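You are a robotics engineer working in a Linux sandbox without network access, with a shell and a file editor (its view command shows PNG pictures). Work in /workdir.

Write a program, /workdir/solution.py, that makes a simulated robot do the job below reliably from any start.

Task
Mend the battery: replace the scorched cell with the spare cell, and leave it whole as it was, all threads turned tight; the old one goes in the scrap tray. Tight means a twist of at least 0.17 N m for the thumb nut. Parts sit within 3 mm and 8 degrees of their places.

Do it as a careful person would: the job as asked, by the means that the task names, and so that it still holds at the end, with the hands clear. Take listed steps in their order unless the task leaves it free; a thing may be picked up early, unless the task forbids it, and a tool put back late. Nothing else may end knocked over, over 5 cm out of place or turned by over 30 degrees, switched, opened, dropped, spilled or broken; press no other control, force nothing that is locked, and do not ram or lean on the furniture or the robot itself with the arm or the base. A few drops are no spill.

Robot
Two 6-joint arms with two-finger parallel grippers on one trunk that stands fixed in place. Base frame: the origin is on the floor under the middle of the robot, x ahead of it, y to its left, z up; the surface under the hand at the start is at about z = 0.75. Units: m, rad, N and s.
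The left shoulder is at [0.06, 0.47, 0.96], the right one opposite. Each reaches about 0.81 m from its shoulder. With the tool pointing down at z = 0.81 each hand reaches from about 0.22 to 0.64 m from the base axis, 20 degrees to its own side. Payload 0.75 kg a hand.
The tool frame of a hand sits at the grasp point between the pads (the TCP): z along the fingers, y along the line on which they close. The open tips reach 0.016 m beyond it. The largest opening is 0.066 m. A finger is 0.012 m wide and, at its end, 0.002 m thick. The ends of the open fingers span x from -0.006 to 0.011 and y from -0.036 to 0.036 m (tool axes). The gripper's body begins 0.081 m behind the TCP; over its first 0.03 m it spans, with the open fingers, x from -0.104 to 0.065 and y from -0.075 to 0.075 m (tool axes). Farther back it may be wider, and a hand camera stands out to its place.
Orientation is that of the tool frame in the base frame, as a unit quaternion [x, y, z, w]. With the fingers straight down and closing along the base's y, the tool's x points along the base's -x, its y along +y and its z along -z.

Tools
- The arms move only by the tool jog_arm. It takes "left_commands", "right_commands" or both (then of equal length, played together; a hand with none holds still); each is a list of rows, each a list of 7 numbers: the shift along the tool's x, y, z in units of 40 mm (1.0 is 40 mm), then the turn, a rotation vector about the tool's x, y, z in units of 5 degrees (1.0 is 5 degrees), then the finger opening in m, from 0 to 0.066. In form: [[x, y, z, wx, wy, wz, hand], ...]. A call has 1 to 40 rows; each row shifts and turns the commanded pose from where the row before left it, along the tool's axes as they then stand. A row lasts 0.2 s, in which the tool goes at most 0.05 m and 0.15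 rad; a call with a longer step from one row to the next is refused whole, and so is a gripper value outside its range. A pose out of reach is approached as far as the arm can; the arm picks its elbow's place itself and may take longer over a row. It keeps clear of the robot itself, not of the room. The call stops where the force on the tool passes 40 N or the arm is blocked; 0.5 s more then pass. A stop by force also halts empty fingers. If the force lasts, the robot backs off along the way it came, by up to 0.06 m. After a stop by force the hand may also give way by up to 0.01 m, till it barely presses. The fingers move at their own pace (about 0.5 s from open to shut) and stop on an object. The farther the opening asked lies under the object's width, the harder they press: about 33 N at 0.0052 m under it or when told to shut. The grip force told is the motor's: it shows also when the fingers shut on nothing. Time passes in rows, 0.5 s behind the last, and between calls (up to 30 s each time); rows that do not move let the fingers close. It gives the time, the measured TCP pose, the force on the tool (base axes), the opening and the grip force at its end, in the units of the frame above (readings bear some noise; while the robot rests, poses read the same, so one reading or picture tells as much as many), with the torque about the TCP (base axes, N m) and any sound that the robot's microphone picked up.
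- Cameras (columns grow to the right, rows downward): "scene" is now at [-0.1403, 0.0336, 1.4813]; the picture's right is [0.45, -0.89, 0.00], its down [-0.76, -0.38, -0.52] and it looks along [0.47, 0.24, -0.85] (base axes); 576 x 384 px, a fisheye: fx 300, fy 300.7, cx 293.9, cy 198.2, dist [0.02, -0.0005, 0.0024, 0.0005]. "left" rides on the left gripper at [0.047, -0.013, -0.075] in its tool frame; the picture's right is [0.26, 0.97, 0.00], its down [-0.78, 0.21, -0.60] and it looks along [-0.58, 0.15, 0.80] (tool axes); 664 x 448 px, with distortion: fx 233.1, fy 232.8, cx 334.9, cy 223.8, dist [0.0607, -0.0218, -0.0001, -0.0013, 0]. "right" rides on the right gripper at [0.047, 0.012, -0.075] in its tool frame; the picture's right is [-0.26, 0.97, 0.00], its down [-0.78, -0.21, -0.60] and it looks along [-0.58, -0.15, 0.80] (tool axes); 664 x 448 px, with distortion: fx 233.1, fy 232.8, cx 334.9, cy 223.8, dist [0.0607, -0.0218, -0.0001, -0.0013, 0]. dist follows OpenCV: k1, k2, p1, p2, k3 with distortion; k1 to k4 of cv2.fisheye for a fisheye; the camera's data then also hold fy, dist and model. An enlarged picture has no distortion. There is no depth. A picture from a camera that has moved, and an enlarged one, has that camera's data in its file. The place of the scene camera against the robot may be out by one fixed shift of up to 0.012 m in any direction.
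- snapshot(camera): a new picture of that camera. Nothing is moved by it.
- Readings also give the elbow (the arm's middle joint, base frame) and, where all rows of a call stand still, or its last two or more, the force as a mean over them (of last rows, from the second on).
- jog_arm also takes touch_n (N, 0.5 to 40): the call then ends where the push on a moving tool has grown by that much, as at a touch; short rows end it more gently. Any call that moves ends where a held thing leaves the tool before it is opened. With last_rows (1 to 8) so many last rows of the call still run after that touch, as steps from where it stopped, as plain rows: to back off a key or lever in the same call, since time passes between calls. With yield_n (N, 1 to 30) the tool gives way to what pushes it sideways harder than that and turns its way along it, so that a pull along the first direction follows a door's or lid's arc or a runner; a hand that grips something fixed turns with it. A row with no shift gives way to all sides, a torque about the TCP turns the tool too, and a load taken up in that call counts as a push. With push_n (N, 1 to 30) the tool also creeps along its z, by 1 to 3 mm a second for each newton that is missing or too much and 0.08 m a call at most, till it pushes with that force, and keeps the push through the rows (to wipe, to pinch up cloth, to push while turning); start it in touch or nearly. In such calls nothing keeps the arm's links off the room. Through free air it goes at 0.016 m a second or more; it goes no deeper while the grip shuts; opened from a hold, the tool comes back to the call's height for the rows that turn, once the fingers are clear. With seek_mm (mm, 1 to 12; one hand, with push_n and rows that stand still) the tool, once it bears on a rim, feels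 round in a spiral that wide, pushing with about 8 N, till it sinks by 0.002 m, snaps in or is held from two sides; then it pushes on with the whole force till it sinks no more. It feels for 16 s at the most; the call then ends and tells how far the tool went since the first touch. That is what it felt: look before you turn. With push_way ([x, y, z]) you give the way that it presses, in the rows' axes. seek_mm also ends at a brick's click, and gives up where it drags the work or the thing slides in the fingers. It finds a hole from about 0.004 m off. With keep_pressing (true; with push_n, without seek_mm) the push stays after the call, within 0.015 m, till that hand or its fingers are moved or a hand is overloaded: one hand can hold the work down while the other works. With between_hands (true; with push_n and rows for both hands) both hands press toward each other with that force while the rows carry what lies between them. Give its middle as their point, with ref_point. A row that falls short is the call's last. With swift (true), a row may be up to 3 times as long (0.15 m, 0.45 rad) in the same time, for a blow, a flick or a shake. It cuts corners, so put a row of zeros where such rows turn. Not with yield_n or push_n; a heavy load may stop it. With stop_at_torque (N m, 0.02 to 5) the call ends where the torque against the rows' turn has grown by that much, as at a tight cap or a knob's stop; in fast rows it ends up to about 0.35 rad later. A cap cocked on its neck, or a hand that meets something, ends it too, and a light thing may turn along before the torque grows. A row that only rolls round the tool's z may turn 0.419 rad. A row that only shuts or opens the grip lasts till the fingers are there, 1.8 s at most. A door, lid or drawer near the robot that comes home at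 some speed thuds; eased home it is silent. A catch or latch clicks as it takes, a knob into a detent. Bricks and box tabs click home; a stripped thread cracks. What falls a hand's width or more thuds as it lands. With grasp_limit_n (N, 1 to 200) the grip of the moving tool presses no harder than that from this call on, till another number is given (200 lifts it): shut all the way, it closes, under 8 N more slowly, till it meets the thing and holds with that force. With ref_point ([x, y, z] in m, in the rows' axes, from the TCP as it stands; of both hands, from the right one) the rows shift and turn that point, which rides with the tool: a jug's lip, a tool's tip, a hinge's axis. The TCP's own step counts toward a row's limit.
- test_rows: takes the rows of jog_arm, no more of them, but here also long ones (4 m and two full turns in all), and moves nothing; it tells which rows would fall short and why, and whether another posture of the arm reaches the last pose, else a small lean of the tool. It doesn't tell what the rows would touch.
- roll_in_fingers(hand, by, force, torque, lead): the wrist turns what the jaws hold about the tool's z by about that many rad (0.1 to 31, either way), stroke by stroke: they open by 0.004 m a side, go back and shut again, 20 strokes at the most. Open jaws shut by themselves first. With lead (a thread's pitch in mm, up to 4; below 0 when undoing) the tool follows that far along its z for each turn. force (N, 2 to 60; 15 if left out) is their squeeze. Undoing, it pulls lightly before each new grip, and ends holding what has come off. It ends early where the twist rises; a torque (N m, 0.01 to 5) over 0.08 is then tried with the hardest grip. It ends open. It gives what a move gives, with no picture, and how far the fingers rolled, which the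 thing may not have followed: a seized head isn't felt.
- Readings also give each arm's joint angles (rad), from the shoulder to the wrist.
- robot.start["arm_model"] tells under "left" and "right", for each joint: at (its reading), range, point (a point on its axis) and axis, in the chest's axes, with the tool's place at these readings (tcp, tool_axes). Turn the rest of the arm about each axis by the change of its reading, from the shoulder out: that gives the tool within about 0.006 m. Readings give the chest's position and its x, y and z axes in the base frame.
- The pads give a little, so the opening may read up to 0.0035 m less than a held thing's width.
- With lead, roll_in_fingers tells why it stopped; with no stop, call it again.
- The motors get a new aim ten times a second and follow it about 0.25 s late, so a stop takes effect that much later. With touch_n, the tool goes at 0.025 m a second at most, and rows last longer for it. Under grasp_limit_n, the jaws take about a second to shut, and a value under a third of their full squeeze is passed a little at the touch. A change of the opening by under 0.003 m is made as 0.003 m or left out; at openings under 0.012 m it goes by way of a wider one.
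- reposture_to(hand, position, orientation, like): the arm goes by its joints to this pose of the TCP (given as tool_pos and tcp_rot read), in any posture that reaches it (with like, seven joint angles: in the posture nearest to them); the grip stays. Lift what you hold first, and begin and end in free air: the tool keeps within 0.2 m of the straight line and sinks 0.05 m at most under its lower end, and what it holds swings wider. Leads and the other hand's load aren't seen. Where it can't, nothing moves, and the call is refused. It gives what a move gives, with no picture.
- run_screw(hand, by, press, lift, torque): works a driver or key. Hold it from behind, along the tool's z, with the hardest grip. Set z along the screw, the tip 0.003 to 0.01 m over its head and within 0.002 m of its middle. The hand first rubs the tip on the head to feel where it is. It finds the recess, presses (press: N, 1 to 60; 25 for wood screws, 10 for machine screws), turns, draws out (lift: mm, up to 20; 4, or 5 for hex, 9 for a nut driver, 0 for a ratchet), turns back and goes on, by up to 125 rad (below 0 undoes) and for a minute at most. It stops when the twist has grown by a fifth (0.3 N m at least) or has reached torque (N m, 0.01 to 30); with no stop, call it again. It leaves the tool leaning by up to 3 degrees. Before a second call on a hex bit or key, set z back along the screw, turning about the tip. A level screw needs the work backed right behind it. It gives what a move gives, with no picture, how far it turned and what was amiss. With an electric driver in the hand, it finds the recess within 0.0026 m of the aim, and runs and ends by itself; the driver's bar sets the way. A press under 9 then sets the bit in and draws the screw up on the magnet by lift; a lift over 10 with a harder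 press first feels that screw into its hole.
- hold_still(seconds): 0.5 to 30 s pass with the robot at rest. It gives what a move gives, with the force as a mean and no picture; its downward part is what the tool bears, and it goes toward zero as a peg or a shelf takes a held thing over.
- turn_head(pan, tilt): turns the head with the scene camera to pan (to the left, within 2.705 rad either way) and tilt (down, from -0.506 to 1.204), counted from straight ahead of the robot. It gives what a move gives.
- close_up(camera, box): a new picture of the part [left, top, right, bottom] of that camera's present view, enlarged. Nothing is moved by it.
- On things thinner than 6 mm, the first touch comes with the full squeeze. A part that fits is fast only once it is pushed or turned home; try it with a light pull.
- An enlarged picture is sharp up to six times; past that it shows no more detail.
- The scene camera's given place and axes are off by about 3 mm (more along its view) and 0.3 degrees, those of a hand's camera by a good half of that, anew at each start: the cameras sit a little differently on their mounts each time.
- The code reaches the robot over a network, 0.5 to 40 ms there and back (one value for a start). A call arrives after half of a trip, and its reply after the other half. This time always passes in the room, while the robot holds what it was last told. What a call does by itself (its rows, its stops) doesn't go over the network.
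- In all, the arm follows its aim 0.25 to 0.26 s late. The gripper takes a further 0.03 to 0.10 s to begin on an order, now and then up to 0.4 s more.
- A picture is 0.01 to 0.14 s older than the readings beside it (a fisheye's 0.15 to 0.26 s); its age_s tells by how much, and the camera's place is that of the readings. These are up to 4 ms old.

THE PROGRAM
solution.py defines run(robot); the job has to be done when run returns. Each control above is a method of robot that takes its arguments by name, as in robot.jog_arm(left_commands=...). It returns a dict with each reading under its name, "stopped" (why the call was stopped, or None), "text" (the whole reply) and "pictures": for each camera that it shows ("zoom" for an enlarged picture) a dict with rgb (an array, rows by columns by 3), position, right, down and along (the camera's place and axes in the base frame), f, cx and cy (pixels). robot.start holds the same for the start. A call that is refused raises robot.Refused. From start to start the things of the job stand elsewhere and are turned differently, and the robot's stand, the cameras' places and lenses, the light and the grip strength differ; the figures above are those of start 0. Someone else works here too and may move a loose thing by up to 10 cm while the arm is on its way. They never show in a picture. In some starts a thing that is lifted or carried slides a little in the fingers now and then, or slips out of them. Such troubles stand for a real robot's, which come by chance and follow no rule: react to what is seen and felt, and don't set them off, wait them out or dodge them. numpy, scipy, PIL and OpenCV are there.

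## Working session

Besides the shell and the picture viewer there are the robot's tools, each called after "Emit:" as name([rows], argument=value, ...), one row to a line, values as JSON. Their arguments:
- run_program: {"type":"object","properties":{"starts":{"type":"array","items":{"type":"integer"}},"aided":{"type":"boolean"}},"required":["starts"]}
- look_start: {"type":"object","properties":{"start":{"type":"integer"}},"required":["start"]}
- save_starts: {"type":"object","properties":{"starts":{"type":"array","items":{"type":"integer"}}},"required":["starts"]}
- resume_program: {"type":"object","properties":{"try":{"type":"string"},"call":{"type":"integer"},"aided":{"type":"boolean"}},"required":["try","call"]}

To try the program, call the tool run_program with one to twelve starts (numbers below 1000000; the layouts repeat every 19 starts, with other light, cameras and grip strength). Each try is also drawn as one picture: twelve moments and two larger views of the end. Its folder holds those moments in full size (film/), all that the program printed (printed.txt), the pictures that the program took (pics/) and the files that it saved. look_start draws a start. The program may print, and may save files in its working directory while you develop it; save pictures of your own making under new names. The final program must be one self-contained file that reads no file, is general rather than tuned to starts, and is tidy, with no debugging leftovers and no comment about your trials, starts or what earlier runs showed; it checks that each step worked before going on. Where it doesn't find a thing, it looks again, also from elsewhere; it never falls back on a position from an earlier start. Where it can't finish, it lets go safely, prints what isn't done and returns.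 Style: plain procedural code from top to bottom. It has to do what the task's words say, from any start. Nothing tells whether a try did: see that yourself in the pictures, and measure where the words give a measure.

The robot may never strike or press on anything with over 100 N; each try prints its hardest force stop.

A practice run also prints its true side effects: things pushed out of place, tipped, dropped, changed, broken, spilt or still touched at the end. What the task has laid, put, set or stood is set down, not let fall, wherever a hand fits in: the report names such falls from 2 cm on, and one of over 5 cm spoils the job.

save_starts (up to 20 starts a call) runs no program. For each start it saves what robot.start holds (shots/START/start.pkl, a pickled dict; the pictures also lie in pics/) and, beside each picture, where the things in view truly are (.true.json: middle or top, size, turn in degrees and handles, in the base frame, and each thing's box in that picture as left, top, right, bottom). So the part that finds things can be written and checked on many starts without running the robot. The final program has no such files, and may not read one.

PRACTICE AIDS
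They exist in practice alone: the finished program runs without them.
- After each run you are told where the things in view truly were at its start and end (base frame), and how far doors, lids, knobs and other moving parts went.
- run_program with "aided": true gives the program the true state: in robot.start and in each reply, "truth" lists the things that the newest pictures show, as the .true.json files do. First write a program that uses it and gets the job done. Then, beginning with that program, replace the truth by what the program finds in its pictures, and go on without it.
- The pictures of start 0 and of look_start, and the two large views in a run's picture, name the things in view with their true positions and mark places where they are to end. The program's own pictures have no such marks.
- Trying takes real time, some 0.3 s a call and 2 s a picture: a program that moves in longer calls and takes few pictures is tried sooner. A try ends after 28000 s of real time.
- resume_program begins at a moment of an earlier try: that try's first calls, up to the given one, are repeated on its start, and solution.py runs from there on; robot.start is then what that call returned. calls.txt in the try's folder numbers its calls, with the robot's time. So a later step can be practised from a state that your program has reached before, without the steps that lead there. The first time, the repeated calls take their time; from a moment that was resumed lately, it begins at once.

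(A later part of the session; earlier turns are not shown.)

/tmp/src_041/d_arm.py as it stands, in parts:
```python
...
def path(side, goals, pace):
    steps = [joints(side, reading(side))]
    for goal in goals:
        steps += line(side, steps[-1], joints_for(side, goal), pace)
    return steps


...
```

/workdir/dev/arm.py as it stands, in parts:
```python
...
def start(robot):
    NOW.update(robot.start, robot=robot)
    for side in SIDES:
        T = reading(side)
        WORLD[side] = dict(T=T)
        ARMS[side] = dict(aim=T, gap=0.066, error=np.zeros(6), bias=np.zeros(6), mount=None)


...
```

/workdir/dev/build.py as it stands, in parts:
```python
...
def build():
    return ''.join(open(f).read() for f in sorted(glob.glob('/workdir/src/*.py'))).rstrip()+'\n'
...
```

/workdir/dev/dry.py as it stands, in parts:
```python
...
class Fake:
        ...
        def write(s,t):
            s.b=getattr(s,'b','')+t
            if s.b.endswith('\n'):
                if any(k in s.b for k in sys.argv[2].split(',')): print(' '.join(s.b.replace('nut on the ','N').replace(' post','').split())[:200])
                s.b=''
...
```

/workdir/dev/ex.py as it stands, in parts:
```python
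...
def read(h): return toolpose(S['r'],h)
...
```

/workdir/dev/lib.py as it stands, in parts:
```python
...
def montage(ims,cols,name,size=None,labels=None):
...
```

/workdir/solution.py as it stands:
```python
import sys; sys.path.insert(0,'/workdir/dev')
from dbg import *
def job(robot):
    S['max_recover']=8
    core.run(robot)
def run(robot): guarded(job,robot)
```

```bash
cd /workdir && rm -rf /tmp/src_043 && cp -r src /tmp/src_043 && python -c "import sys; sys.path.insert(0,'dev'); import build; open('solution.py','w').write(build.build())" && python - <<'E'
import ast,builtins
src=open('/workdir/solution.py').read(); t=ast.parse(src)
defined=set(dir(builtins)); used=set()
for n in ast.walk(t):
    if isinstance(n,(ast.FunctionDef,ast.ClassDef)): defined.add(n.name)
    elif isinstance(n,ast.arg): defined.add(n.arg)
    elif isinstance(n,ast.alias): defined.add((n.asname or n.name).split('.')[0])
    elif isinstance(n,ast.ExceptHandler) and n.name: defined.add(n.name)
    elif isinstance(n,ast.Name): (used if isinstance(n.ctx,ast.Load) else defined).add(n.id)
print('undefined',used-defined)
top=[n.name for n in t.body if isinstance(n,ast.FunctionDef)]+[x.id for n in t.body if isinstance(n,ast.Assign) for tt in n.targets for x in ast.walk(tt) if isinstance(x,ast.Name)]
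print('unused',[n for n in top if n not in used]); print(len(src.splitlines()))
E
```

```text
undefined set()
unused ['run']
1720
```

Emit:
run_program(starts=[300,301,302,303,304,305,306,307,308,309,310,311])

```text
start 300: the program ran to its end; ended at 811 s after 706 calls; force stops 0; side effects: none; picture: runs/043_start300/film.png
truly, at the start (base frame, m): spare cell middle [0.451, -0.023, 0.759], turned -91.0 degrees; contact board middle [0.35, -0.16, 0.842], turned -90.0 degrees; pack cover middle [0.35, -0.16, 0.837], turned -90.0 degrees; thumb nut middle [0.35, -0.072, 0.848], turned -90.0 degrees; thumb nut middle [0.35, -0.248, 0.848], turned -90.0 degrees; scrap top [0.252, 0.208, 0.754], turned -76.0 degrees; scrap tray middle [0.252, 0.208, 0.764], turned -76.0 degrees; battery pack holder middle [0.35, -0.16, 0.801], turned -90.0 degrees; motor power cord middle [0.513, 0.192, 0.758]; barrel power plug middle [0.52, -0.003, 0.761], turned -125.0 degrees; repair board middle [0.33, -0.13, 0.76], turned -90.0 degrees; barrel power jack middle [0.546, -0.021, 0.76], turned -125.0 degrees; red spare wire middle [0.579, -0.016, 0.759]; orange extension wire middle [0.584, -0.017, 0.76]; brown extension wire middle [0.585, -0.019, 0.76]; table tennis ball middle [0.587, -0.23, 0.816], turned -90.0 degrees
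truly, at the end (base frame, m): lithium cell middle [0.352, -0.101, 0.798], turned -89.0 degrees; lithium cell middle [0.353, -0.139, 0.798], turned -89.0 degrees; spare cell middle [0.354, -0.177, 0.798], turned 89.0 degrees; lithium cell middle [0.355, -0.215, 0.798], turned -89.0 degrees; contact board middle [0.354, -0.158, 0.842], turned -89.0 degrees; pack cover middle [0.354, -0.158, 0.837], turned -89.0 degrees; thumb nut middle [0.352, -0.07, 0.848], turned 17.0 degrees; thumb nut middle [0.355, -0.246, 0.848], turned -4.0 degrees; scorched cell middle [0.256, 0.209, 0.763], turned 14.0 degrees; scrap top [0.253, 0.207, 0.754], turned -76.0 degrees; scrap tray middle [0.253, 0.207, 0.764], turned -76.0 degrees; battery pack leaflet middle [0.28, -0.592, 0.883], turned -90.0 degrees; battery pack holder middle [0.353, -0.158, 0.801], turned -89.0 degrees; repair board middle [0.331, -0.128, 0.76], turned -90.0 degrees; motor power cord middle [0.513, 0.192, 0.758]; motor power adapter middle [0.597, 0.394, 0.799], turned -90.0 degrees
truly, parts that move: bench power switch turns from -10 (shut) to 10 (open) degrees: 10 at the start, 10 to 10 on the way, 10 at the end
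Trouble: the right arm fell short.
Trouble: the right arm was stopped in row 6 (right hand): the held thing left the tool; the commanded pose is now the measured one.
Trouble: the left arm was stopped in row 11 (left hand): the held thing left the tool; the commanded pose is now the measured one.
Trouble: the right arm fell short.

start 301: the program ran to its end; ended at 759 s after 670 calls; force stops 0; side effects: none; picture: runs/043_start301/film.png
truly, at the start (base frame, m): lithium cell middle [0.45, -0.103, 0.798], turned -90.0 degrees; lithium cell middle [0.45, -0.141, 0.798], turned -90.0 degrees; spare cell middle [0.461, 0.045, 0.788], turned -17.0 degrees; lithium cell middle [0.45, -0.217, 0.798], turned -90.0 degrees; contact board middle [0.45, -0.16, 0.842], turned -90.0 degrees; pack cover middle [0.45, -0.16, 0.837], turned -90.0 degrees; thumb nut middle [0.45, -0.072, 0.848], turned -90.0 degrees; thumb nut middle [0.45, -0.248, 0.848], turned -90.0 degrees; scorched cell middle [0.45, -0.179, 0.798], turned -90.0 degrees; scrap top [0.393, 0.189, 0.754], turned -73.0 degrees; scrap tray middle [0.393, 0.189, 0.764], turned -73.0 degrees; battery pack holder middle [0.45, -0.16, 0.801], turned -90.0 degrees; repair board middle [0.43, -0.13, 0.76], turned -90.0 degrees; barrel power plug middle [0.62, -0.003, 0.761], turned -124.0 degrees; motor power cord middle [0.613, 0.192, 0.758]; barrel power jack middle [0.646, -0.021, 0.76], turned -124.0 degrees
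truly, at the end (base frame, m): lithium cell middle [0.447, -0.142, 0.798], turned -87.0 degrees; spare cell middle [0.448, -0.18, 0.798], turned -56.0 degrees; lithium cell middle [0.448, -0.218, 0.798], turned -89.0 degrees; contact board middle [0.448, -0.162, 0.842], turned -89.0 degrees; pack cover middle [0.448, -0.161, 0.837], turned -89.0 degrees; thumb nut middle [0.446, -0.073, 0.848], turned 37.0 degrees; thumb nut middle [0.449, -0.249, 0.848], turned 111.0 degrees; scorched cell middle [0.398, 0.17, 0.763], turned 17.0 degrees; scrap top [0.393, 0.189, 0.754], turned -73.0 degrees; scrap tray middle [0.393, 0.189, 0.764], turned -73.0 degrees; battery pack leaflet middle [0.411, -0.592, 0.883], turned -94.0 degrees; battery pack holder middle [0.447, -0.161, 0.801], turned -89.0 degrees; repair board middle [0.431, -0.129, 0.76], turned -90.0 degrees
Trouble: the spare cell is not where it was thought to be.
Trouble: the spare cell is not where it was thought to be.
Trouble: the nut on the black post has swung in the fingers.

start 302: the program ran to its end; ended at 1262 s after 907 calls; force stops 0; side effects: none; picture: runs/043_start302/film.png
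truly, at the start (base frame, m): spare cell middle [0.39, 0.052, 0.782], turned -13.0 degrees; lithium cell middle [0.5, -0.167, 0.798], turned -90.0 degrees; contact board middle [0.5, -0.11, 0.842], turned -90.0 degrees; pack cover middle [0.5, -0.11, 0.837], turned -90.0 degrees; thumb nut middle [0.5, -0.022, 0.848], turned -90.0 degrees; thumb nut middle [0.5, -0.198, 0.848], turned -90.0 degrees; scorched cell middle [0.5, -0.129, 0.798], turned -90.0 degrees; scrap top [0.476, 0.214, 0.754], turned -79.0 degrees; battery pack holder middle [0.5, -0.11, 0.801], turned -90.0 degrees; scrap tray middle [0.476, 0.214, 0.764], turned -79.0 degrees; repair board middle [0.48, -0.08, 0.76], turned -90.0 degrees; battery pack leaflet middle [0.484, -0.579, 0.883], turned -91.0 degrees; table tennis ball middle [0.737, -0.18, 0.816], turned -90.0 degrees; motor power cord middle [0.663, 0.242, 0.758]; barrel power plug middle [0.67, 0.047, 0.761], turned -124.0 degrees; small plastic cup middle [0.737, -0.18, 0.774], turned -90.0 degrees
truly, at the end (base frame, m): lithium cell middle [0.503, -0.078, 0.798], turned -91.0 degrees; spare cell middle [0.503, -0.116, 0.798], turned 21.0 degrees; lithium cell middle [0.502, -0.154, 0.798], turned -92.0 degrees; contact board middle [0.503, -0.098, 0.842], turned -91.0 degrees; pack cover middle [0.503, -0.098, 0.837], turned -91.0 degrees; thumb nut middle [0.504, -0.01, 0.848], turned -126.0 degrees; thumb nut middle [0.501, -0.186, 0.848], turned -140.0 degrees; scorched cell middle [0.47, 0.21, 0.763], turned 11.0 degrees; scrap top [0.476, 0.214, 0.754], turned -79.0 degrees; battery pack leaflet middle [0.484, -0.579, 0.883], turned -91.0 degrees; scrap tray middle [0.476, 0.214, 0.764], turned -79.0 degrees

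start 303: the program ran to its end; ended at 1163 s after 769 calls; force stops 0; side effects: none; picture: runs/043_start303/film.png
truly, at the start (base frame, m): lithium cell middle [0.45, -0.053, 0.798], turned -90.0 degrees; lithium cell middle [0.45, -0.091, 0.798], turned -90.0 degrees; spare cell middle [0.389, 0.035, 0.788], turned 174.0 degrees; lithium cell middle [0.45, -0.167, 0.798], turned -90.0 degrees; contact board middle [0.45, -0.11, 0.842], turned -90.0 degrees; pack cover middle [0.45, -0.11, 0.837], turned -90.0 degrees; thumb nut middle [0.45, -0.022, 0.848], turned -90.0 degrees; thumb nut middle [0.45, -0.198, 0.848], turned -90.0 degrees; scorched cell middle [0.45, -0.129, 0.798], turned -90.0 degrees; scrap top [0.453, 0.252, 0.754], turned -86.0 degrees; battery pack holder middle [0.45, -0.11, 0.801], turned -90.0 degrees; repair board middle [0.43, -0.08, 0.76], turned -90.0 degrees; table tennis ball middle [0.687, -0.18, 0.816], turned -90.0 degrees; small plastic cup middle [0.687, -0.18, 0.774], turned -90.0 degrees; scrap tray middle [0.453, 0.252, 0.764], turned -86.0 degrees; battery pack leaflet middle [0.436, -0.552, 0.883], turned -84.0 degrees
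truly, at the end (base frame, m): lithium cell middle [0.44, -0.166, 0.798], turned -85.0 degrees; contact board middle [0.436, -0.11, 0.842], turned -85.0 degrees; pack cover middle [0.435, -0.109, 0.837], turned -85.0 degrees; thumb nut middle [0.429, -0.022, 0.848], turned 73.0 degrees; thumb nut middle [0.443, -0.198, 0.848], turned 177.0 degrees; scorched cell middle [0.459, 0.248, 0.763], turned -176.0 degrees; scrap top [0.453, 0.251, 0.754], turned -86.0 degrees; battery pack leaflet middle [0.436, -0.552, 0.883], turned -84.0 degrees; scrap tray middle [0.453, 0.251, 0.764], turned -86.0 degrees; battery pack holder middle [0.436, -0.11, 0.801], turned -86.0 degrees

start 304: the program ran to its end; ended at 633 s after 561 calls; force stops 0; side effects: none; picture: runs/043_start304/film.png
truly, at the start (base frame, m): spare cell middle [0.316, 0.106, 0.788], turned -173.0 degrees; contact board middle [0.4, -0.11, 0.842], turned -90.0 degrees; pack cover middle [0.4, -0.11, 0.837], turned -90.0 degrees; thumb nut middle [0.4, -0.022, 0.848], turned -90.0 degrees; thumb nut middle [0.4, -0.198, 0.848], turned -90.0 degrees; scrap top [0.329, 0.251, 0.754], turned -89.0 degrees; battery pack holder middle [0.4, -0.11, 0.801], turned -90.0 degrees; scrap tray middle [0.329, 0.251, 0.764], turned -89.0 degrees; repair board middle [0.38, -0.08, 0.76], turned -90.0 degrees; motor power cord middle [0.563, 0.242, 0.758]; table tennis ball middle [0.637, -0.18, 0.816], turned -90.0 degrees; small plastic cup middle [0.637, -0.18, 0.774], turned -90.0 degrees; yellow link wire middle [0.631, -0.094, 0.755]; white return wire middle [0.638, -0.073, 0.754]; battery pack leaflet middle [0.345, -0.516, 0.883], turned -92.0 degrees; three-wire connector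 middle [0.699, -0.148, 0.753], turned -18.0 degrees
truly, at the end (base frame, m): contact board middle [0.401, -0.106, 0.842], turned -89.0 degrees; pack cover middle [0.401, -0.106, 0.837], turned -89.0 degrees; thumb nut middle [0.398, -0.019, 0.848], turned -9.0 degrees; thumb nut middle [0.402, -0.195, 0.848], turned -128.0 degrees; scorched cell middle [0.34, 0.248, 0.763], turned -178.0 degrees; scrap top [0.329, 0.251, 0.754], turned -89.0 degrees; battery pack leaflet middle [0.345, -0.516, 0.883], turned -92.0 degrees; scrap tray middle [0.329, 0.251, 0.764], turned -89.0 degrees; battery pack holder middle [0.4, -0.107, 0.801], turned -89.0 degrees; repair board middle [0.381, -0.079, 0.76], turned -90.0 degrees
truly, parts that move: bench power switch turns from -10 (shut) to 10 (open) degrees: 10 at the start, 10 to 10 on the way, 10 at the end

start 305: the program ran to its end; ended at 645 s after 537 calls; force stops 0; side effects: none; picture: runs/043_start305/film.png
truly, at the start (base frame, m): spare cell middle [0.27, -0.058, 0.788], turned -102.0 degrees; contact board middle [0.35, -0.06, 0.842], turned -90.0 degrees; pack cover middle [0.35, -0.06, 0.837], turned -90.0 degrees; thumb nut middle [0.35, 0.028, 0.848], turned -90.0 degrees; thumb nut middle [0.35, -0.148, 0.848], turned -90.0 degrees; scrap top [0.348, 0.28, 0.754], turned -78.0 degrees; battery pack holder middle [0.35, -0.06, 0.801], turned -90.0 degrees; repair board middle [0.33, -0.03, 0.76], turned -90.0 degrees; table tennis ball middle [0.587, -0.13, 0.816], turned -90.0 degrees; small plastic cup middle [0.587, -0.13, 0.774], turned -90.0 degrees; scrap tray middle [0.348, 0.28, 0.764], turned -78.0 degrees; yellow link wire middle [0.581, -0.044,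 0.755]; taped wire joint middle [0.541, 0.046, 0.755], turned -104.0 degrees; white return wire middle [0.588, -0.022, 0.754]; barrel power plug middle [0.52, 0.097, 0.761], turned -124.0 degrees; barrel power jack middle [0.546, 0.079, 0.76], turned -124.0 degrees
truly, at the end (base frame, m): contact board middle [0.354, -0.06, 0.842], turned -89.0 degrees; pack cover middle [0.354, -0.06, 0.837], turned -89.0 degrees; thumb nut middle [0.352, 0.028, 0.848], turned 9.0 degrees; thumb nut middle [0.355, -0.148, 0.848], turned 34.0 degrees; scorched cell middle [0.346, 0.281, 0.763], turned 12.0 degrees; scrap top [0.348, 0.28, 0.754], turned -78.0 degrees; battery pack leaflet middle [0.312, -0.513, 0.883], turned -81.0 degrees; scrap tray middle [0.348, 0.28, 0.764], turned -78.0 degrees; motor power cord middle [0.513, 0.292, 0.758]; battery pack holder middle [0.354, -0.06, 0.801], turned -89.0 degrees
truly, parts that move: bench power switch turns from -10 (shut) to 10 (open) degrees: 10 at the start, 10 to 10 on the way, 10 at the end

start 306: the program ran to its end; ended at 1181 s after 800 calls; force stops 0; side effects: none; picture: runs/043_start306/film.png
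truly, at the start (base frame, m): lithium cell middle [0.45, -0.003, 0.798], turned -90.0 degrees; lithium cell middle [0.45, -0.041, 0.798], turned -90.0 degrees; spare cell middle [0.452, 0.113, 0.788], turned 120.0 degrees; lithium cell middle [0.45, -0.117, 0.798], turned -90.0 degrees; contact board middle [0.45, -0.06, 0.842], turned -90.0 degrees; pack cover middle [0.45, -0.06, 0.837], turned -90.0 degrees; thumb nut middle [0.45, 0.028, 0.848], turned -90.0 degrees; thumb nut middle [0.45, -0.148, 0.848], turned -90.0 degrees; scorched cell middle [0.45, -0.079, 0.798], turned -90.0 degrees; scrap top [0.375, 0.27, 0.754], turned -96.0 degrees; battery pack holder middle [0.45, -0.06, 0.801], turned -90.0 degrees; repair board middle [0.43, -0.03, 0.76], turned -90.0 degrees; scrap tray middle [0.375, 0.27, 0.764], turned -96.0 degrees; table tennis ball middle [0.687, -0.13, 0.816], turned -90.0 degrees; battery pack leaflet middle [0.429, -0.467, 0.883], turned -96.0 degrees; taped wire joint middle [0.641, 0.046, 0.755], turned -104.0 degrees
truly, at the end (base frame, m): lithium cell middle [0.459, -0.003, 0.798], turned -88.0 degrees; lithium cell middle [0.46, -0.04, 0.798], turned -88.0 degrees; spare cell middle [0.462, -0.078, 0.798], turned 136.0 degrees; lithium cell middle [0.463, -0.116, 0.798], turned -88.0 degrees; contact board middle [0.462, -0.059, 0.842], turned -88.0 degrees; pack cover middle [0.462, -0.059, 0.837], turned -88.0 degrees; thumb nut middle [0.458, 0.029, 0.848], turned -47.0 degrees; thumb nut middle [0.464, -0.147, 0.848], turned 1.0 degrees; scorched cell middle [0.371, 0.27, 0.763], turned 174.0 degrees; scrap top [0.375, 0.27, 0.754], turned -96.0 degrees; battery pack leaflet middle [0.429, -0.467, 0.883], turned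 -96.0 degrees; scrap tray middle [0.375, 0.27, 0.764], turned -96.0 degrees
Trouble: the nut on the red post is not where it was thought to be.

start 307: the program ran to its end; ended at 638 s after 533 calls; force stops 0; side effects: none; picture: runs/043_start307/film.png
truly, at the start (base frame, m): lithium cell middle [0.4, -0.003, 0.798], turned -90.0 degrees; spare cell middle [0.329, -0.061, 0.788], turned -70.0 degrees; lithium cell middle [0.4, -0.117, 0.798], turned -90.0 degrees; contact board middle [0.4, -0.06, 0.842], turned -90.0 degrees; pack cover middle [0.4, -0.06, 0.837], turned -90.0 degrees; thumb nut middle [0.4, 0.028, 0.848], turned -90.0 degrees; thumb nut middle [0.4, -0.148, 0.848], turned -90.0 degrees; scorched cell middle [0.4, -0.079, 0.798], turned -90.0 degrees; scrap top [0.384, 0.299, 0.754], turned -81.0 degrees; battery pack holder middle [0.4, -0.06, 0.801], turned -90.0 degrees; repair board middle [0.38, -0.03, 0.76], turned -90.0 degrees; scrap tray middle [0.384, 0.299, 0.764], turned -81.0 degrees; barrel power plug middle [0.57, 0.097, 0.761], turned -124.0 degrees; table tennis ball middle [0.637, -0.13, 0.816], turned -90.0 degrees; barrel power jack middle [0.596, 0.079, 0.76], turned -124.0 degrees; taped wire joint middle [0.591, 0.046, 0.755], turned -104.0 degrees
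truly, at the end (base frame, m): contact board middle [0.399, -0.058, 0.842], turned -89.0 degrees; pack cover middle [0.399, -0.058, 0.837], turned -89.0 degrees; thumb nut middle [0.396, 0.031, 0.848], turned -41.0 degrees; thumb nut middle [0.4, -0.145, 0.848], turned 7.0 degrees; scorched cell middle [0.385, 0.296, 0.763], turned -172.0 degrees; scrap top [0.384, 0.299, 0.754], turned -81.0 degrees; battery pack leaflet middle [0.389, -0.523, 0.883], turned -89.0 degrees; scrap tray middle [0.384, 0.299, 0.764], turned -81.0 degrees; battery pack holder middle [0.398, -0.057, 0.801], turned -89.0 degrees
truly, parts that move: bench power switch turns from -10 (shut) to 10 (open) degrees: 10 at the start, 10 to 10 on the way, 10 at the end

start 308: the program ran to its end; ended at 640 s after 543 calls; force stops 0; side effects: none; picture: runs/043_start308/film.png
truly, at the start (base frame, m): spare cell middle [0.307, 0.08, 0.788], turned -179.0 degrees; contact board middle [0.35, -0.06, 0.842], turned -90.0 degrees; pack cover middle [0.35, -0.06, 0.837], turned -90.0 degrees; thumb nut middle [0.35, 0.028, 0.848], turned -90.0 degrees; thumb nut middle [0.35, -0.148, 0.848], turned -90.0 degrees; scrap top [0.276, 0.273, 0.754], turned -103.0 degrees; battery pack holder middle [0.35, -0.06, 0.801], turned -90.0 degrees; repair board middle [0.33, -0.03, 0.76], turned -90.0 degrees; scrap tray middle [0.276, 0.273, 0.764], turned -103.0 degrees; table tennis ball middle [0.587, -0.13, 0.816], turned -90.0 degrees; motor power cord middle [0.513, 0.292, 0.758]; small plastic cup middle [0.587, -0.13, 0.774], turned -90.0 degrees; yellow link wire middle [0.581, -0.044, 0.755]; white return wire middle [0.588, -0.022, 0.754]; red spare wire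 middle [0.58, 0.084, 0.759]; orange extension wire middle [0.584, 0.083, 0.76]
truly, at the end (base frame, m): contact board middle [0.352, -0.061, 0.842], turned -89.0 degrees; pack cover middle [0.352, -0.061, 0.837], turned -89.0 degrees; thumb nut middle [0.351, 0.027, 0.848], turned 14.0 degrees; thumb nut middle [0.353, -0.149, 0.848], turned 35.0 degrees; scorched cell middle [0.277, 0.271, 0.763], turned 167.0 degrees; scrap top [0.277, 0.272, 0.754], turned -103.0 degrees; battery pack leaflet middle [0.328, -0.506, 0.883], turned -94.0 degrees; scrap tray middle [0.277, 0.272, 0.764], turned -103.0 degrees; motor power cord middle [0.513, 0.292, 0.758]; battery pack holder middle [0.352, -0.061, 0.801], turned -89.0 degrees; table tennis ball middle [0.565, -0.395, 0.774], turned -90.0 degrees
truly, parts that move: bench power switch turns from -10 (shut) to 10 (open) degrees: 10 at the start, 10 to 10 on the way, 10 at the end

start 309: the program ran to its end; ended at 1191 s after 803 calls; force stops 0; side effects: none; picture: runs/043_start309/film.png
truly, at the start (base frame, m): lithium cell middle [0.45, -0.003, 0.798], turned -90.0 degrees; lithium cell middle [0.45, -0.041, 0.798], turned -90.0 degrees; spare cell middle [0.462, 0.115, 0.788], turned -81.0 degrees; lithium cell middle [0.45, -0.117, 0.798], turned -90.0 degrees; contact board middle [0.45, -0.06, 0.842], turned -90.0 degrees; pack cover middle [0.45, -0.06, 0.837], turned -90.0 degrees; thumb nut middle [0.45, 0.028, 0.848], turned -90.0 degrees; thumb nut middle [0.45, -0.148, 0.848], turned -90.0 degrees; scorched cell middle [0.45, -0.079, 0.798], turned -90.0 degrees; scrap top [0.397, 0.284, 0.754], turned -99.0 degrees; battery pack holder middle [0.45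, -0.06, 0.801], turned -90.0 degrees; repair board middle [0.43, -0.03, 0.76], turned -90.0 degrees; scrap tray middle [0.397, 0.284, 0.764], turned -99.0 degrees
truly, at the end (base frame, m): contact board middle [0.453, -0.059, 0.842], turned -88.0 degrees; pack cover middle [0.452, -0.059, 0.837], turned -88.0 degrees; thumb nut middle [0.45, 0.028, 0.848], turned 131.0 degrees; thumb nut middle [0.455, -0.148, 0.848], turned 6.0 degrees; scorched cell middle [0.398, 0.28, 0.763], turned 171.0 degrees; scrap top [0.397, 0.284, 0.754], turned -99.0 degrees; battery pack leaflet middle [0.435, -0.468, 0.883], turned -87.0 degrees; scrap tray middle [0.397, 0.284, 0.764], turned -99.0 degrees

start 310: the program ran to its end; ended at 718 s after 616 calls; force stops 0; side effects: none; picture: runs/043_start310/film.png
truly, at the start (base frame, m): spare cell middle [0.419, -0.296, 0.782], turned -159.0 degrees; contact board middle [0.35, -0.16, 0.842], turned -90.0 degrees; pack cover middle [0.35, -0.16, 0.837], turned -90.0 degrees; thumb nut middle [0.35, -0.072, 0.848], turned -90.0 degrees; thumb nut middle [0.35, -0.248, 0.848], turned -90.0 degrees; scrap top [0.331, 0.215, 0.754], turned -77.0 degrees; scrap tray middle [0.331, 0.215, 0.764], turned -77.0 degrees; repair board middle [0.33, -0.13, 0.76], turned -90.0 degrees; battery pack holder middle [0.35, -0.16, 0.801], turned -90.0 degrees; battery pack leaflet middle [0.312, -0.584, 0.883], turned -83.0 degrees; table tennis ball middle [0.587, -0.23, 0.816], turned -90.0 degrees; barrel power plug middle [0.52, -0.003, 0.761], turned -124.0 degrees; table tennis ball middle [0.565, -0.495, 0.774], turned -90.0 degrees; barrel power jack middle [0.546, -0.021, 0.76], turned -124.0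 degrees; motor power cord middle [0.513, 0.192, 0.758]; small plastic cup middle [0.587, -0.23, 0.774], turned -90.0 degrees
truly, at the end (base frame, m): lithium cell middle [0.352, -0.102, 0.798], turned -90.0 degrees; contact board middle [0.353, -0.159, 0.842], turned -90.0 degrees; pack cover middle [0.353, -0.159, 0.837], turned -90.0 degrees; thumb nut middle [0.352, -0.071, 0.848], turned 17.0 degrees; thumb nut middle [0.352, -0.247, 0.848], turned -64.0 degrees; scorched cell middle [0.332, 0.215, 0.763], turned 13.0 degrees; scrap top [0.332, 0.215, 0.754], turned -77.0 degrees; battery pack leaflet middle [0.312, -0.584, 0.883], turned -83.0 degrees; scrap tray middle [0.332, 0.215, 0.764], turned -77.0 degrees; battery pack holder middle [0.352, -0.159, 0.801], turned -90.0 degrees; repair board middle [0.331, -0.129, 0.76], turned -90.0 degrees; table tennis ball middle [0.587, -0.23, 0.816], turned -90.0 degrees; motor power cord middle [0.513, 0.192, 0.758]
truly, parts that move: bench power switch turns from -10 (shut) to 10 (open) degrees: 10 at the start, 10 to 10 on the way, 10 at the end
Trouble: the nut on the black post is not where it was thought to be.

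start 311: the program ran to its end; ended at 729 s after 604 calls; force stops 0; side effects: none; picture: runs/043_start311/film.png
truly, at the start (base frame, m): spare cell middle [0.549, 0.19, 0.761], turned -93.0 degrees; lithium cell middle [0.45, -0.067, 0.798], turned -90.0 degrees; contact board middle [0.45, -0.01, 0.842], turned -90.0 degrees; pack cover middle [0.45, -0.01, 0.837], turned -90.0 degrees; thumb nut middle [0.45, 0.078, 0.848], turned -90.0 degrees; thumb nut middle [0.45, -0.098, 0.848], turned -90.0 degrees; scorched cell middle [0.45, -0.029, 0.798], turned -90.0 degrees; scrap top [0.391, 0.352, 0.754], turned -121.0 degrees; scrap tray middle [0.391, 0.352, 0.764], turned -121.0 degrees; battery pack holder middle [0.45, -0.01, 0.801], turned -90.0 degrees; repair board middle [0.43, 0.02, 0.76], turned -90.0 degrees; barrel power plug middle [0.62, 0.147, 0.761], turned -124.0 degrees; motor power cord middle [0.613, 0.342, 0.758]; barrel power jack middle [0.646, 0.129, 0.76], turned -124.0 degrees; taped wire joint middle [0.641, 0.096, 0.755], turned -104.0 degrees; red spare wire middle [0.68, 0.134, 0.759]
truly, at the end (base frame, m): contact board middle [0.442, -0.009, 0.842], turned -91.0 degrees; pack cover middle [0.442, -0.009, 0.837], turned -91.0 degrees; thumb nut middle [0.444, 0.079, 0.848], turned 4.0 degrees; thumb nut middle [0.441, -0.097, 0.848], turned -81.0 degrees; scorched cell middle [0.393, 0.351, 0.763], turned -31.0 degrees; scrap top [0.391, 0.352, 0.754], turned -121.0 degrees; battery pack leaflet middle [0.409, -0.465, 0.883], turned -86.0 degrees; scrap tray middle [0.391, 0.352, 0.764], turned -121.0 degrees
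truly, parts that move: bench power switch turns from -10 (shut) to 10 (open) degrees: 10 at the start, 10 to 10 on the way, 10 at the end
```

View /workdir/runs/043_start300/film.png

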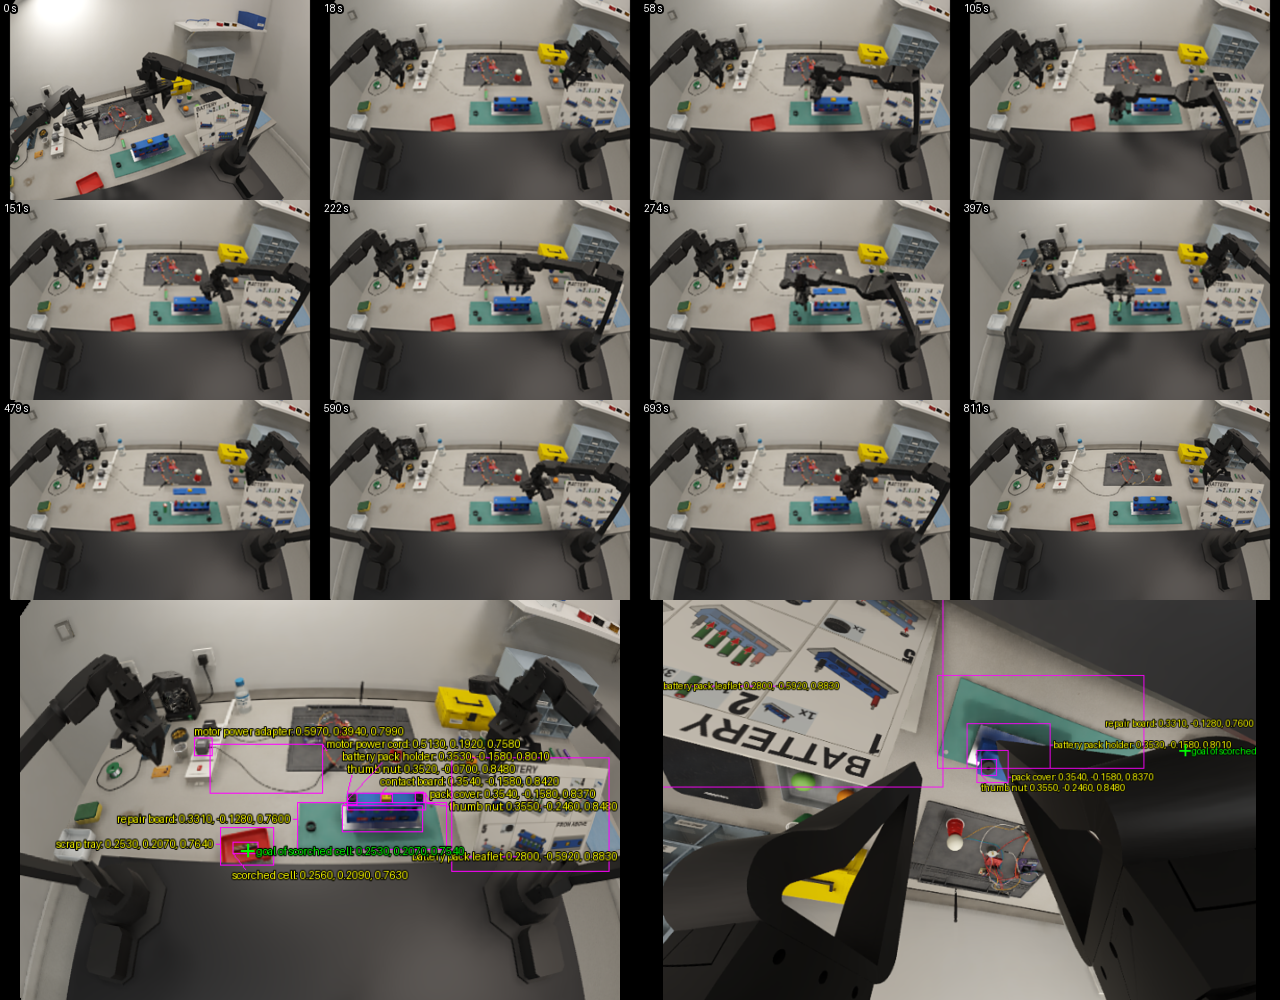

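```bash
cd /workdir && ls runs/043_start300 && grep -n -i "left the tool\|thud\|stopp" runs/043_start300/calls.txt | cut -c1-260 | head -20; head -c 600 runs/043_start300/calls.txt; ls runs/043_start300/pics | wc -l; cat dev/ov.py
```

```text
calls.txt
film
film.png
pics
printed.txt
solution.py
1 2.3 s jog_arm
2 5.7 s jog_arm
3 6.9 s turn_head
4 6.9 s snapshot
5 7.2 s snapshot
6 7.2 s close_up
7 7.3 s snapshot
8 7.4 s close_up
9 8.1 s close_up
10 12.9 s jog_arm
11 13.0 s snapshot
12 18.3 s jog_arm
13 21.6 s jog_arm
14 21.6 s snapshot
15 30.1 s jog_arm
16 30.1 s snapshot
17 31.7 s jog_arm
18 31.7 s snapshot
19 33.9 s jog_arm
20 33.9 s snapshot
21 34.3 s close_up
22 35.5 s jog_arm
23 36.4 s jog_arm
24 37.3 s jog_arm
25 40.8 s jog_arm
26 41.7 s jog_arm
27 45.2 s jog_arm
28 45.2 s snapshot
29 45.6 s close_up
30 46.8 s jog_arm
31 47.7 s jog_arm
32 48.6 s jog_arm
33 52.1 s jog_arm
34 53.0 652
import sys,glob,cv2; sys.path.insert(0,'/workdir/dev'); import lib
# usage: ov.py run cols w n[_i] ...
run,cols,w=sys.argv[1],int(sys.argv[2]),int(sys.argv[3]); F=[]
for a in sys.argv[4:]:
    r=run
    if ':' in a: r,a=a.split(':')
    n,_,i=a.partition('_'); F+=sorted(glob.glob('/workdir/runs/%s/ov/%03d_%s.jpg'%(r,int(n),i or '*')))
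lib.montage([cv2.imread(f)[...,::-1] for f in F],cols,'/workdir/pics/m.png',size=(w,int(w*448/664)),labels=[f.split('/')[-3][4:]+' '+f.split('/')[-1][:-4] for f in F])
```

```bash
cd /workdir && ls runs/043_start300/film | head -30; ls runs/043_start300/pics | grep -v json | awk '{printf "%s ", $0}' | sed 's/\.png//g' | fold -w 3000 | head -3; cat runs/043_start300/printed.txt
```

```text
00_0s.png
01_18s.png
02_58s.png
03_105s.png
04_151s.png
05_222s.png
06_274s.png
07_397s.png
08_479s.png
09_590s.png
10_693s.png
11_811s.png
000_left 000_right 000_scene 005_scene 006_scene 007_zoom 008_scene 009_zoom 010_zoom 013_left 017_right 020_right 022_right 024_right 025_zoom 034_right 035_zoom 044_right 045_zoom 052_right 053_zoom 056_right 057_zoom 061_right 062_zoom 066_right 067_zoom 071_right 072_zoom 074_right 075_zoom 079_right 080_zoom 082_right 084_right 085_zoom 088_right 089_right 090_zoom 092_right 093_zoom 096_right 097_zoom 101_right 102_zoom 105_right 107_right 109_right 110_zoom 120_right 121_zoom 130_right 131_zoom 137_right 138_zoom 144_right 145_zoom 151_right 152_zoom 155_right 156_zoom 159_right 160_zoom 164_right 165_zoom 168_right 169_zoom 177_right 178_zoom 180_right 182_right 183_zoom 187_right 188_right 189_zoom 191_right 192_zoom 194_right 195_zoom 198_right 199_zoom 202_right 203_zoom 206_right 208_right 210_right 211_zoom 217_right 218_zoom 219_zoom 222_right 223_right 224_zoom 225_zoom 227_right 228_zoom 229_zoom 232_right 233_zoom 234_zoom 237_right 238_zoom 240_scene 241_zoom 242_zoom 244_right 246_right 248_right 249_zoom 254_right 255_zoom 257_right 258_right 259_zoom 266_right 267_zoom 270_right 271_zoom 275_scene 276_zoom 277_zoom 278_zoom 279_zoom 280_zoom 282_left 284_left 286_left 287_zoom 294_left 295_zoom 297_left 298_left 299_zoom 301_left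 302_zoom 305_left 306_zoom 309_left 310_zoom 314_right 316_right 318_right 320_right 321_zoom 333_right 334_zoom 338_scene 339_zoom 340_zoom 341_zoom 342_zoom 343_zoom 346_left 348_left 350_left 351_zoom 359_left 360_zoom 364_scene 365_zoom 366_zoom 367_zoom 368_zoom 369_zoom 370_scene 371_zoom 372_zoom 373_zoom 376_scene 377_zoom 378_zoom 379_zoom 380_zoom 381_zoom 382_scene 383_zoom 384_zoom 385_zoom 387_right 388_zoom 390_right 391_zoom 392_zoom 395_left 397_left 400_left 401_zoom 410_left 411_zoom 413_left 414_left 415_zoom 417_left 418_zoom 421_left 422_zoom 425_left 426_zoom 430_right 432_right 434_right 436_right 437_zoom 443_right 444_zoom 446_right 447_right 448_zoom 454_right 455_zoom 462_right 463_zoom 469_right 470_zoom 473_right 474_right 475_zoom 477_right 479_right 481_right 483_right 485_right 486_zoom 494_right 495_zoom 496_zoom 498_right 499_right 500_zoom 501_zoom 507_right 508_zoom 509_zoom 511_right 512_zoom 513_zoom 516_right 517_zoom 518_zoom 521_right 522_zoom 523_zoom 527_right 528_zoom 529_zoom 533_right 534_zoom 535_zoom 539_right 540_right 541_zoom 543_right 545_right 547_right 548_zoom 556_right 557_zoom 560_right 561_right 562_zoom 567_right 568_zoom 573_right 574_zoom 578_right 579_zoom 581_right 585_right 586_zoom 590_right 591_zoom 593_right 594_zoom 597_right 598_zoom 601_right 602_zoom 606_right 607_zoom 612_right 613_zoom 618_right 619_zoom 624_right 625_zoom 634_right 635_zoom 640_right 641_zoom 657_right 658_right 659_zoom 661_right 663_right 665_right 667_right 669_right 670_zoom 677_right 678_zoom 680_right 681_right 682_zoom 685_right 686_zoom 689_right 690_zoom 694_right 695_zoom 698_right 699_zoom 702_right 703_zoom 706_right 707_zoom 710_right 711_zoom 716_
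right 717_zoom 724_right 725_zoom 732_right 733_zoom 748_right 749_right 750_zoom Trouble: the right arm fell short.
Trouble: the right arm was stopped in row 6 (right hand): the held thing left the tool; the commanded pose is now the measured one.
Trouble: the left arm was stopped in row 11 (left hand): the held thing left the tool; the commanded pose is now the measured one.
Trouble: the right arm fell short.
```

```bash
cd /workdir && cat > /tmp/mm.py <<'E'
import sys,glob,cv2; sys.path.insert(0,'/workdir/dev'); import lib
# usage: mm.py run cols w idx...
run,cols,w=sys.argv[1],int(sys.argv[2]),int(sys.argv[3]); F=[]
for a in sys.argv[4:]:
    r=run
    if ':' in a: r,a=a.split(':')
    F+=sorted(glob.glob('/workdir/runs/%s/pics/%03d_*.png'%(r,int(a))))
lib.montage([cv2.imread(f)[...,::-1] for f in F],cols,'/workdir/pics/m.png',size=(w,int(w*448/664)),labels=[f.split('/')[-3][9:]+' '+f.split('/')[-1][:-4] for f in F])
E
python /tmp/mm.py 043_start300 4 380 320 333 339 350 359 365 371 377 387 390 400 410
```

```text
(no output)
```

View /workdir/pics/m.png

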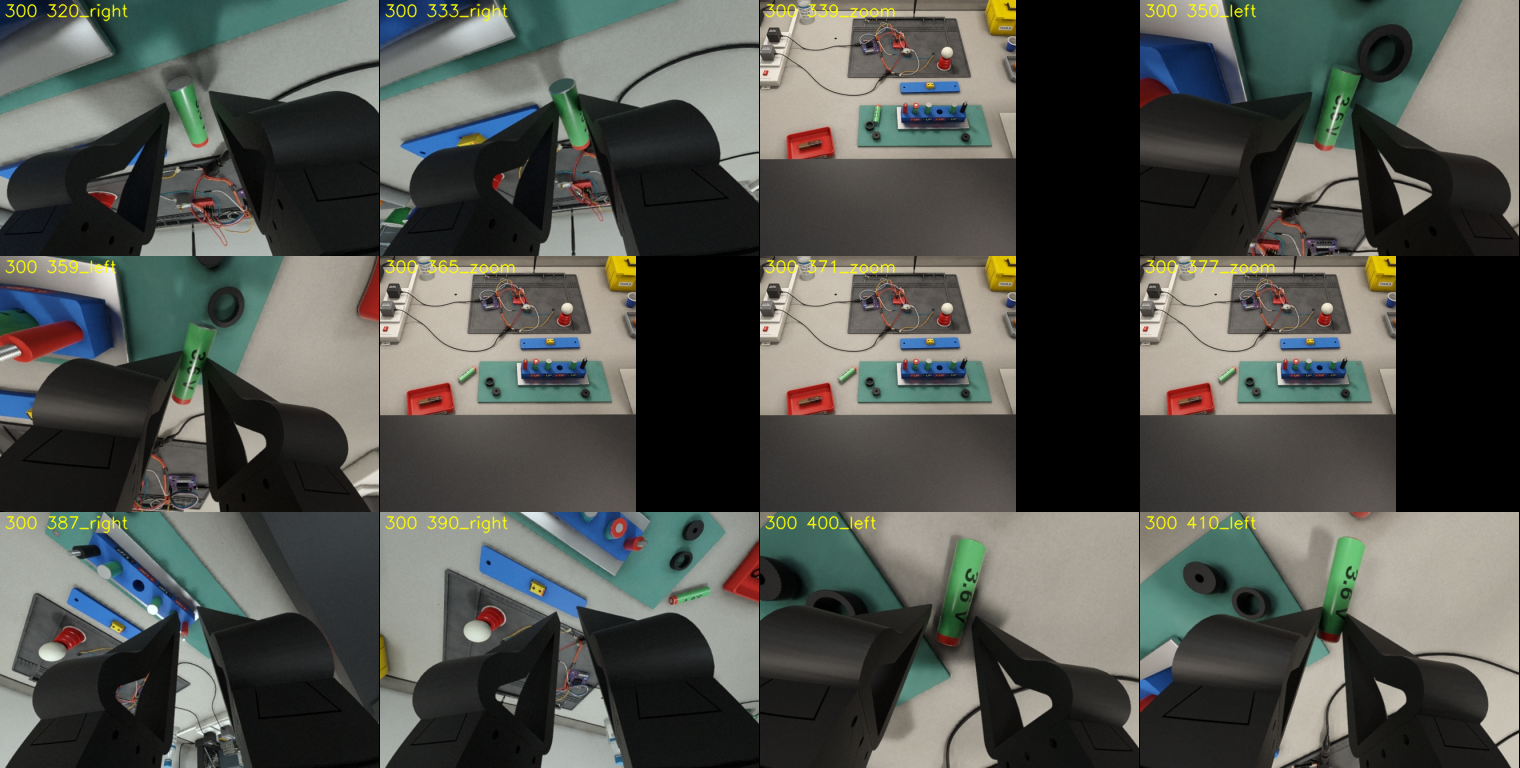

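```bash
cd /workdir && cat > /tmp/pol.py <<'E'
import sys,glob,cv2,re; sys.path.insert(0,'/workdir/dev'); import lib
F=[]
for d in sorted(glob.glob('/workdir/runs/%s_start*'%sys.argv[1])):
    P=sorted(glob.glob(d+'/pics/*.png'),key=lambda f:int(f.split('/')[-1].split('_')[0]))
    s=''.join({'left':'h','right':'h','zoom':'z','scene':'s'}[f.split('_')[-1][:-4]] for f in P)
    t=[m.start() for m in re.finditer('hzz(?!z)',s)]
    k=len(t)-1
    while k and t[k]-t[k-1]<8: k-=1
    m=[m.start() for m in re.finditer('hhz',s[:t[k]])]
    F.append(P[m[-2]+1])
lib.montage([cv2.imread(f)[...,::-1] for f in F],4,'/workdir/pics/m.png',size=(380,256),labels=[f.split('/')[-3][9:]+' '+f.split('/')[-1][:-4] for f in F])
E
python /tmp/pol.py 043
```

```text
(no output)
```

View /workdir/pics/m.png

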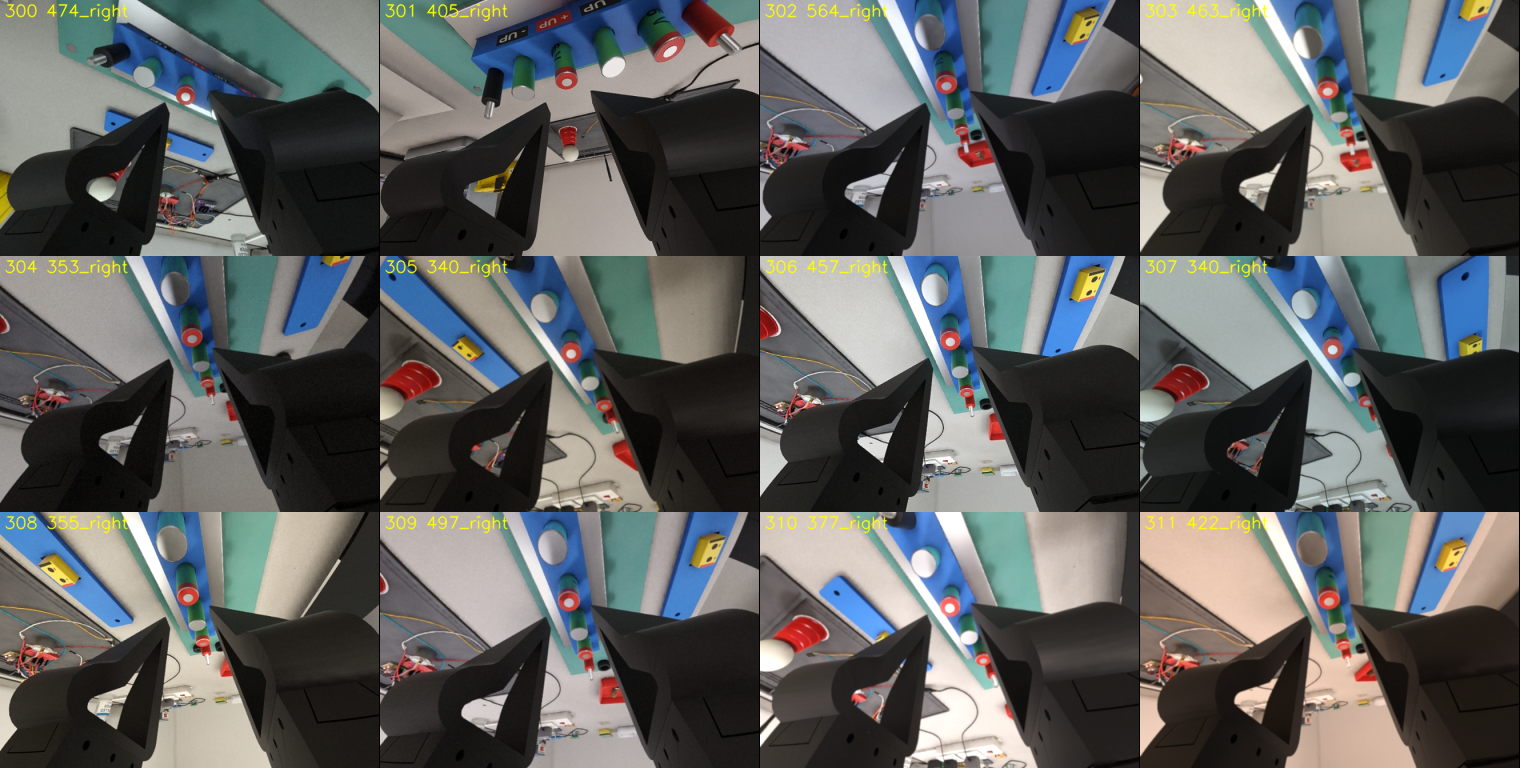

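```bash
cd /workdir && for s in 301 306 310; do echo "$s: $(ls runs/043_start$s/pics | grep scene.png | sed 's/_scene.png//' | tr '\n' ' ')"; done; ls runs/043_start301/pics | grep -v json | sed 's/\.png//;s/_zoom/z/;s/_right/R/;s/_left/L/;s/_scene/S/' | awk '$0+0>285 && $0+0<410' | tr '\n' ' '
```

```text
301: 000 005 006 008 247 371 381 484 
306: 000 005 006 008 322 822 
310: 000 005 006 008 246 442 
286L 287z 296L 297z 299L 300L 301z 304L 305z 308L 309z 313L 314z 317R 319R 321R 322z 333R 334z 336R 337z 339R 340R 341z 348R 349z 352R 353z 359R 360z 366R 367z 368R 371S 372z 373z 374z 376R 377R 378z 379R 381S 382z 383z 384z 386R 387R 388z 393R 394z 400R 401z 404R 405R 406z 409R 
```

```bash
cd /workdir && python /tmp/mm.py 043_start301 4 380 359 366 367 368 376 377 379 387 043_start306:317 043_start306:320 043_start306:818 043_start306:820 043_start310:437 043_start310:438 043_start310:439 043_start310:440 043_start310:441; ls runs/043_start306/pics | grep -v json | sed 's/\.png//;s/_zoom/z/;s/_right/R/;s/_left/L/;s/_scene/S/' | awk '$0+0>790 && $0+0<850' | tr '\n' ' '; echo;  ls runs/043_start310/pics | grep -v json | sed 's/\.png//;s/_zoom/z/;s/_right/R/;s/_left/L/;s/_scene/S/' | awk '$0+0>420 && $0+0<470' | tr '\n' ' '
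```

```text
819L 820z 822S 823z 825L 827L 829L 830z 848L 849L 
421z 425R 426z 427z 431R 432z 433z 436R 437R 438z 440R 442S 443z 444z 445z 446z 447z 449L 451L 453L 454z 464L 465z 467L 468L 469z 
```

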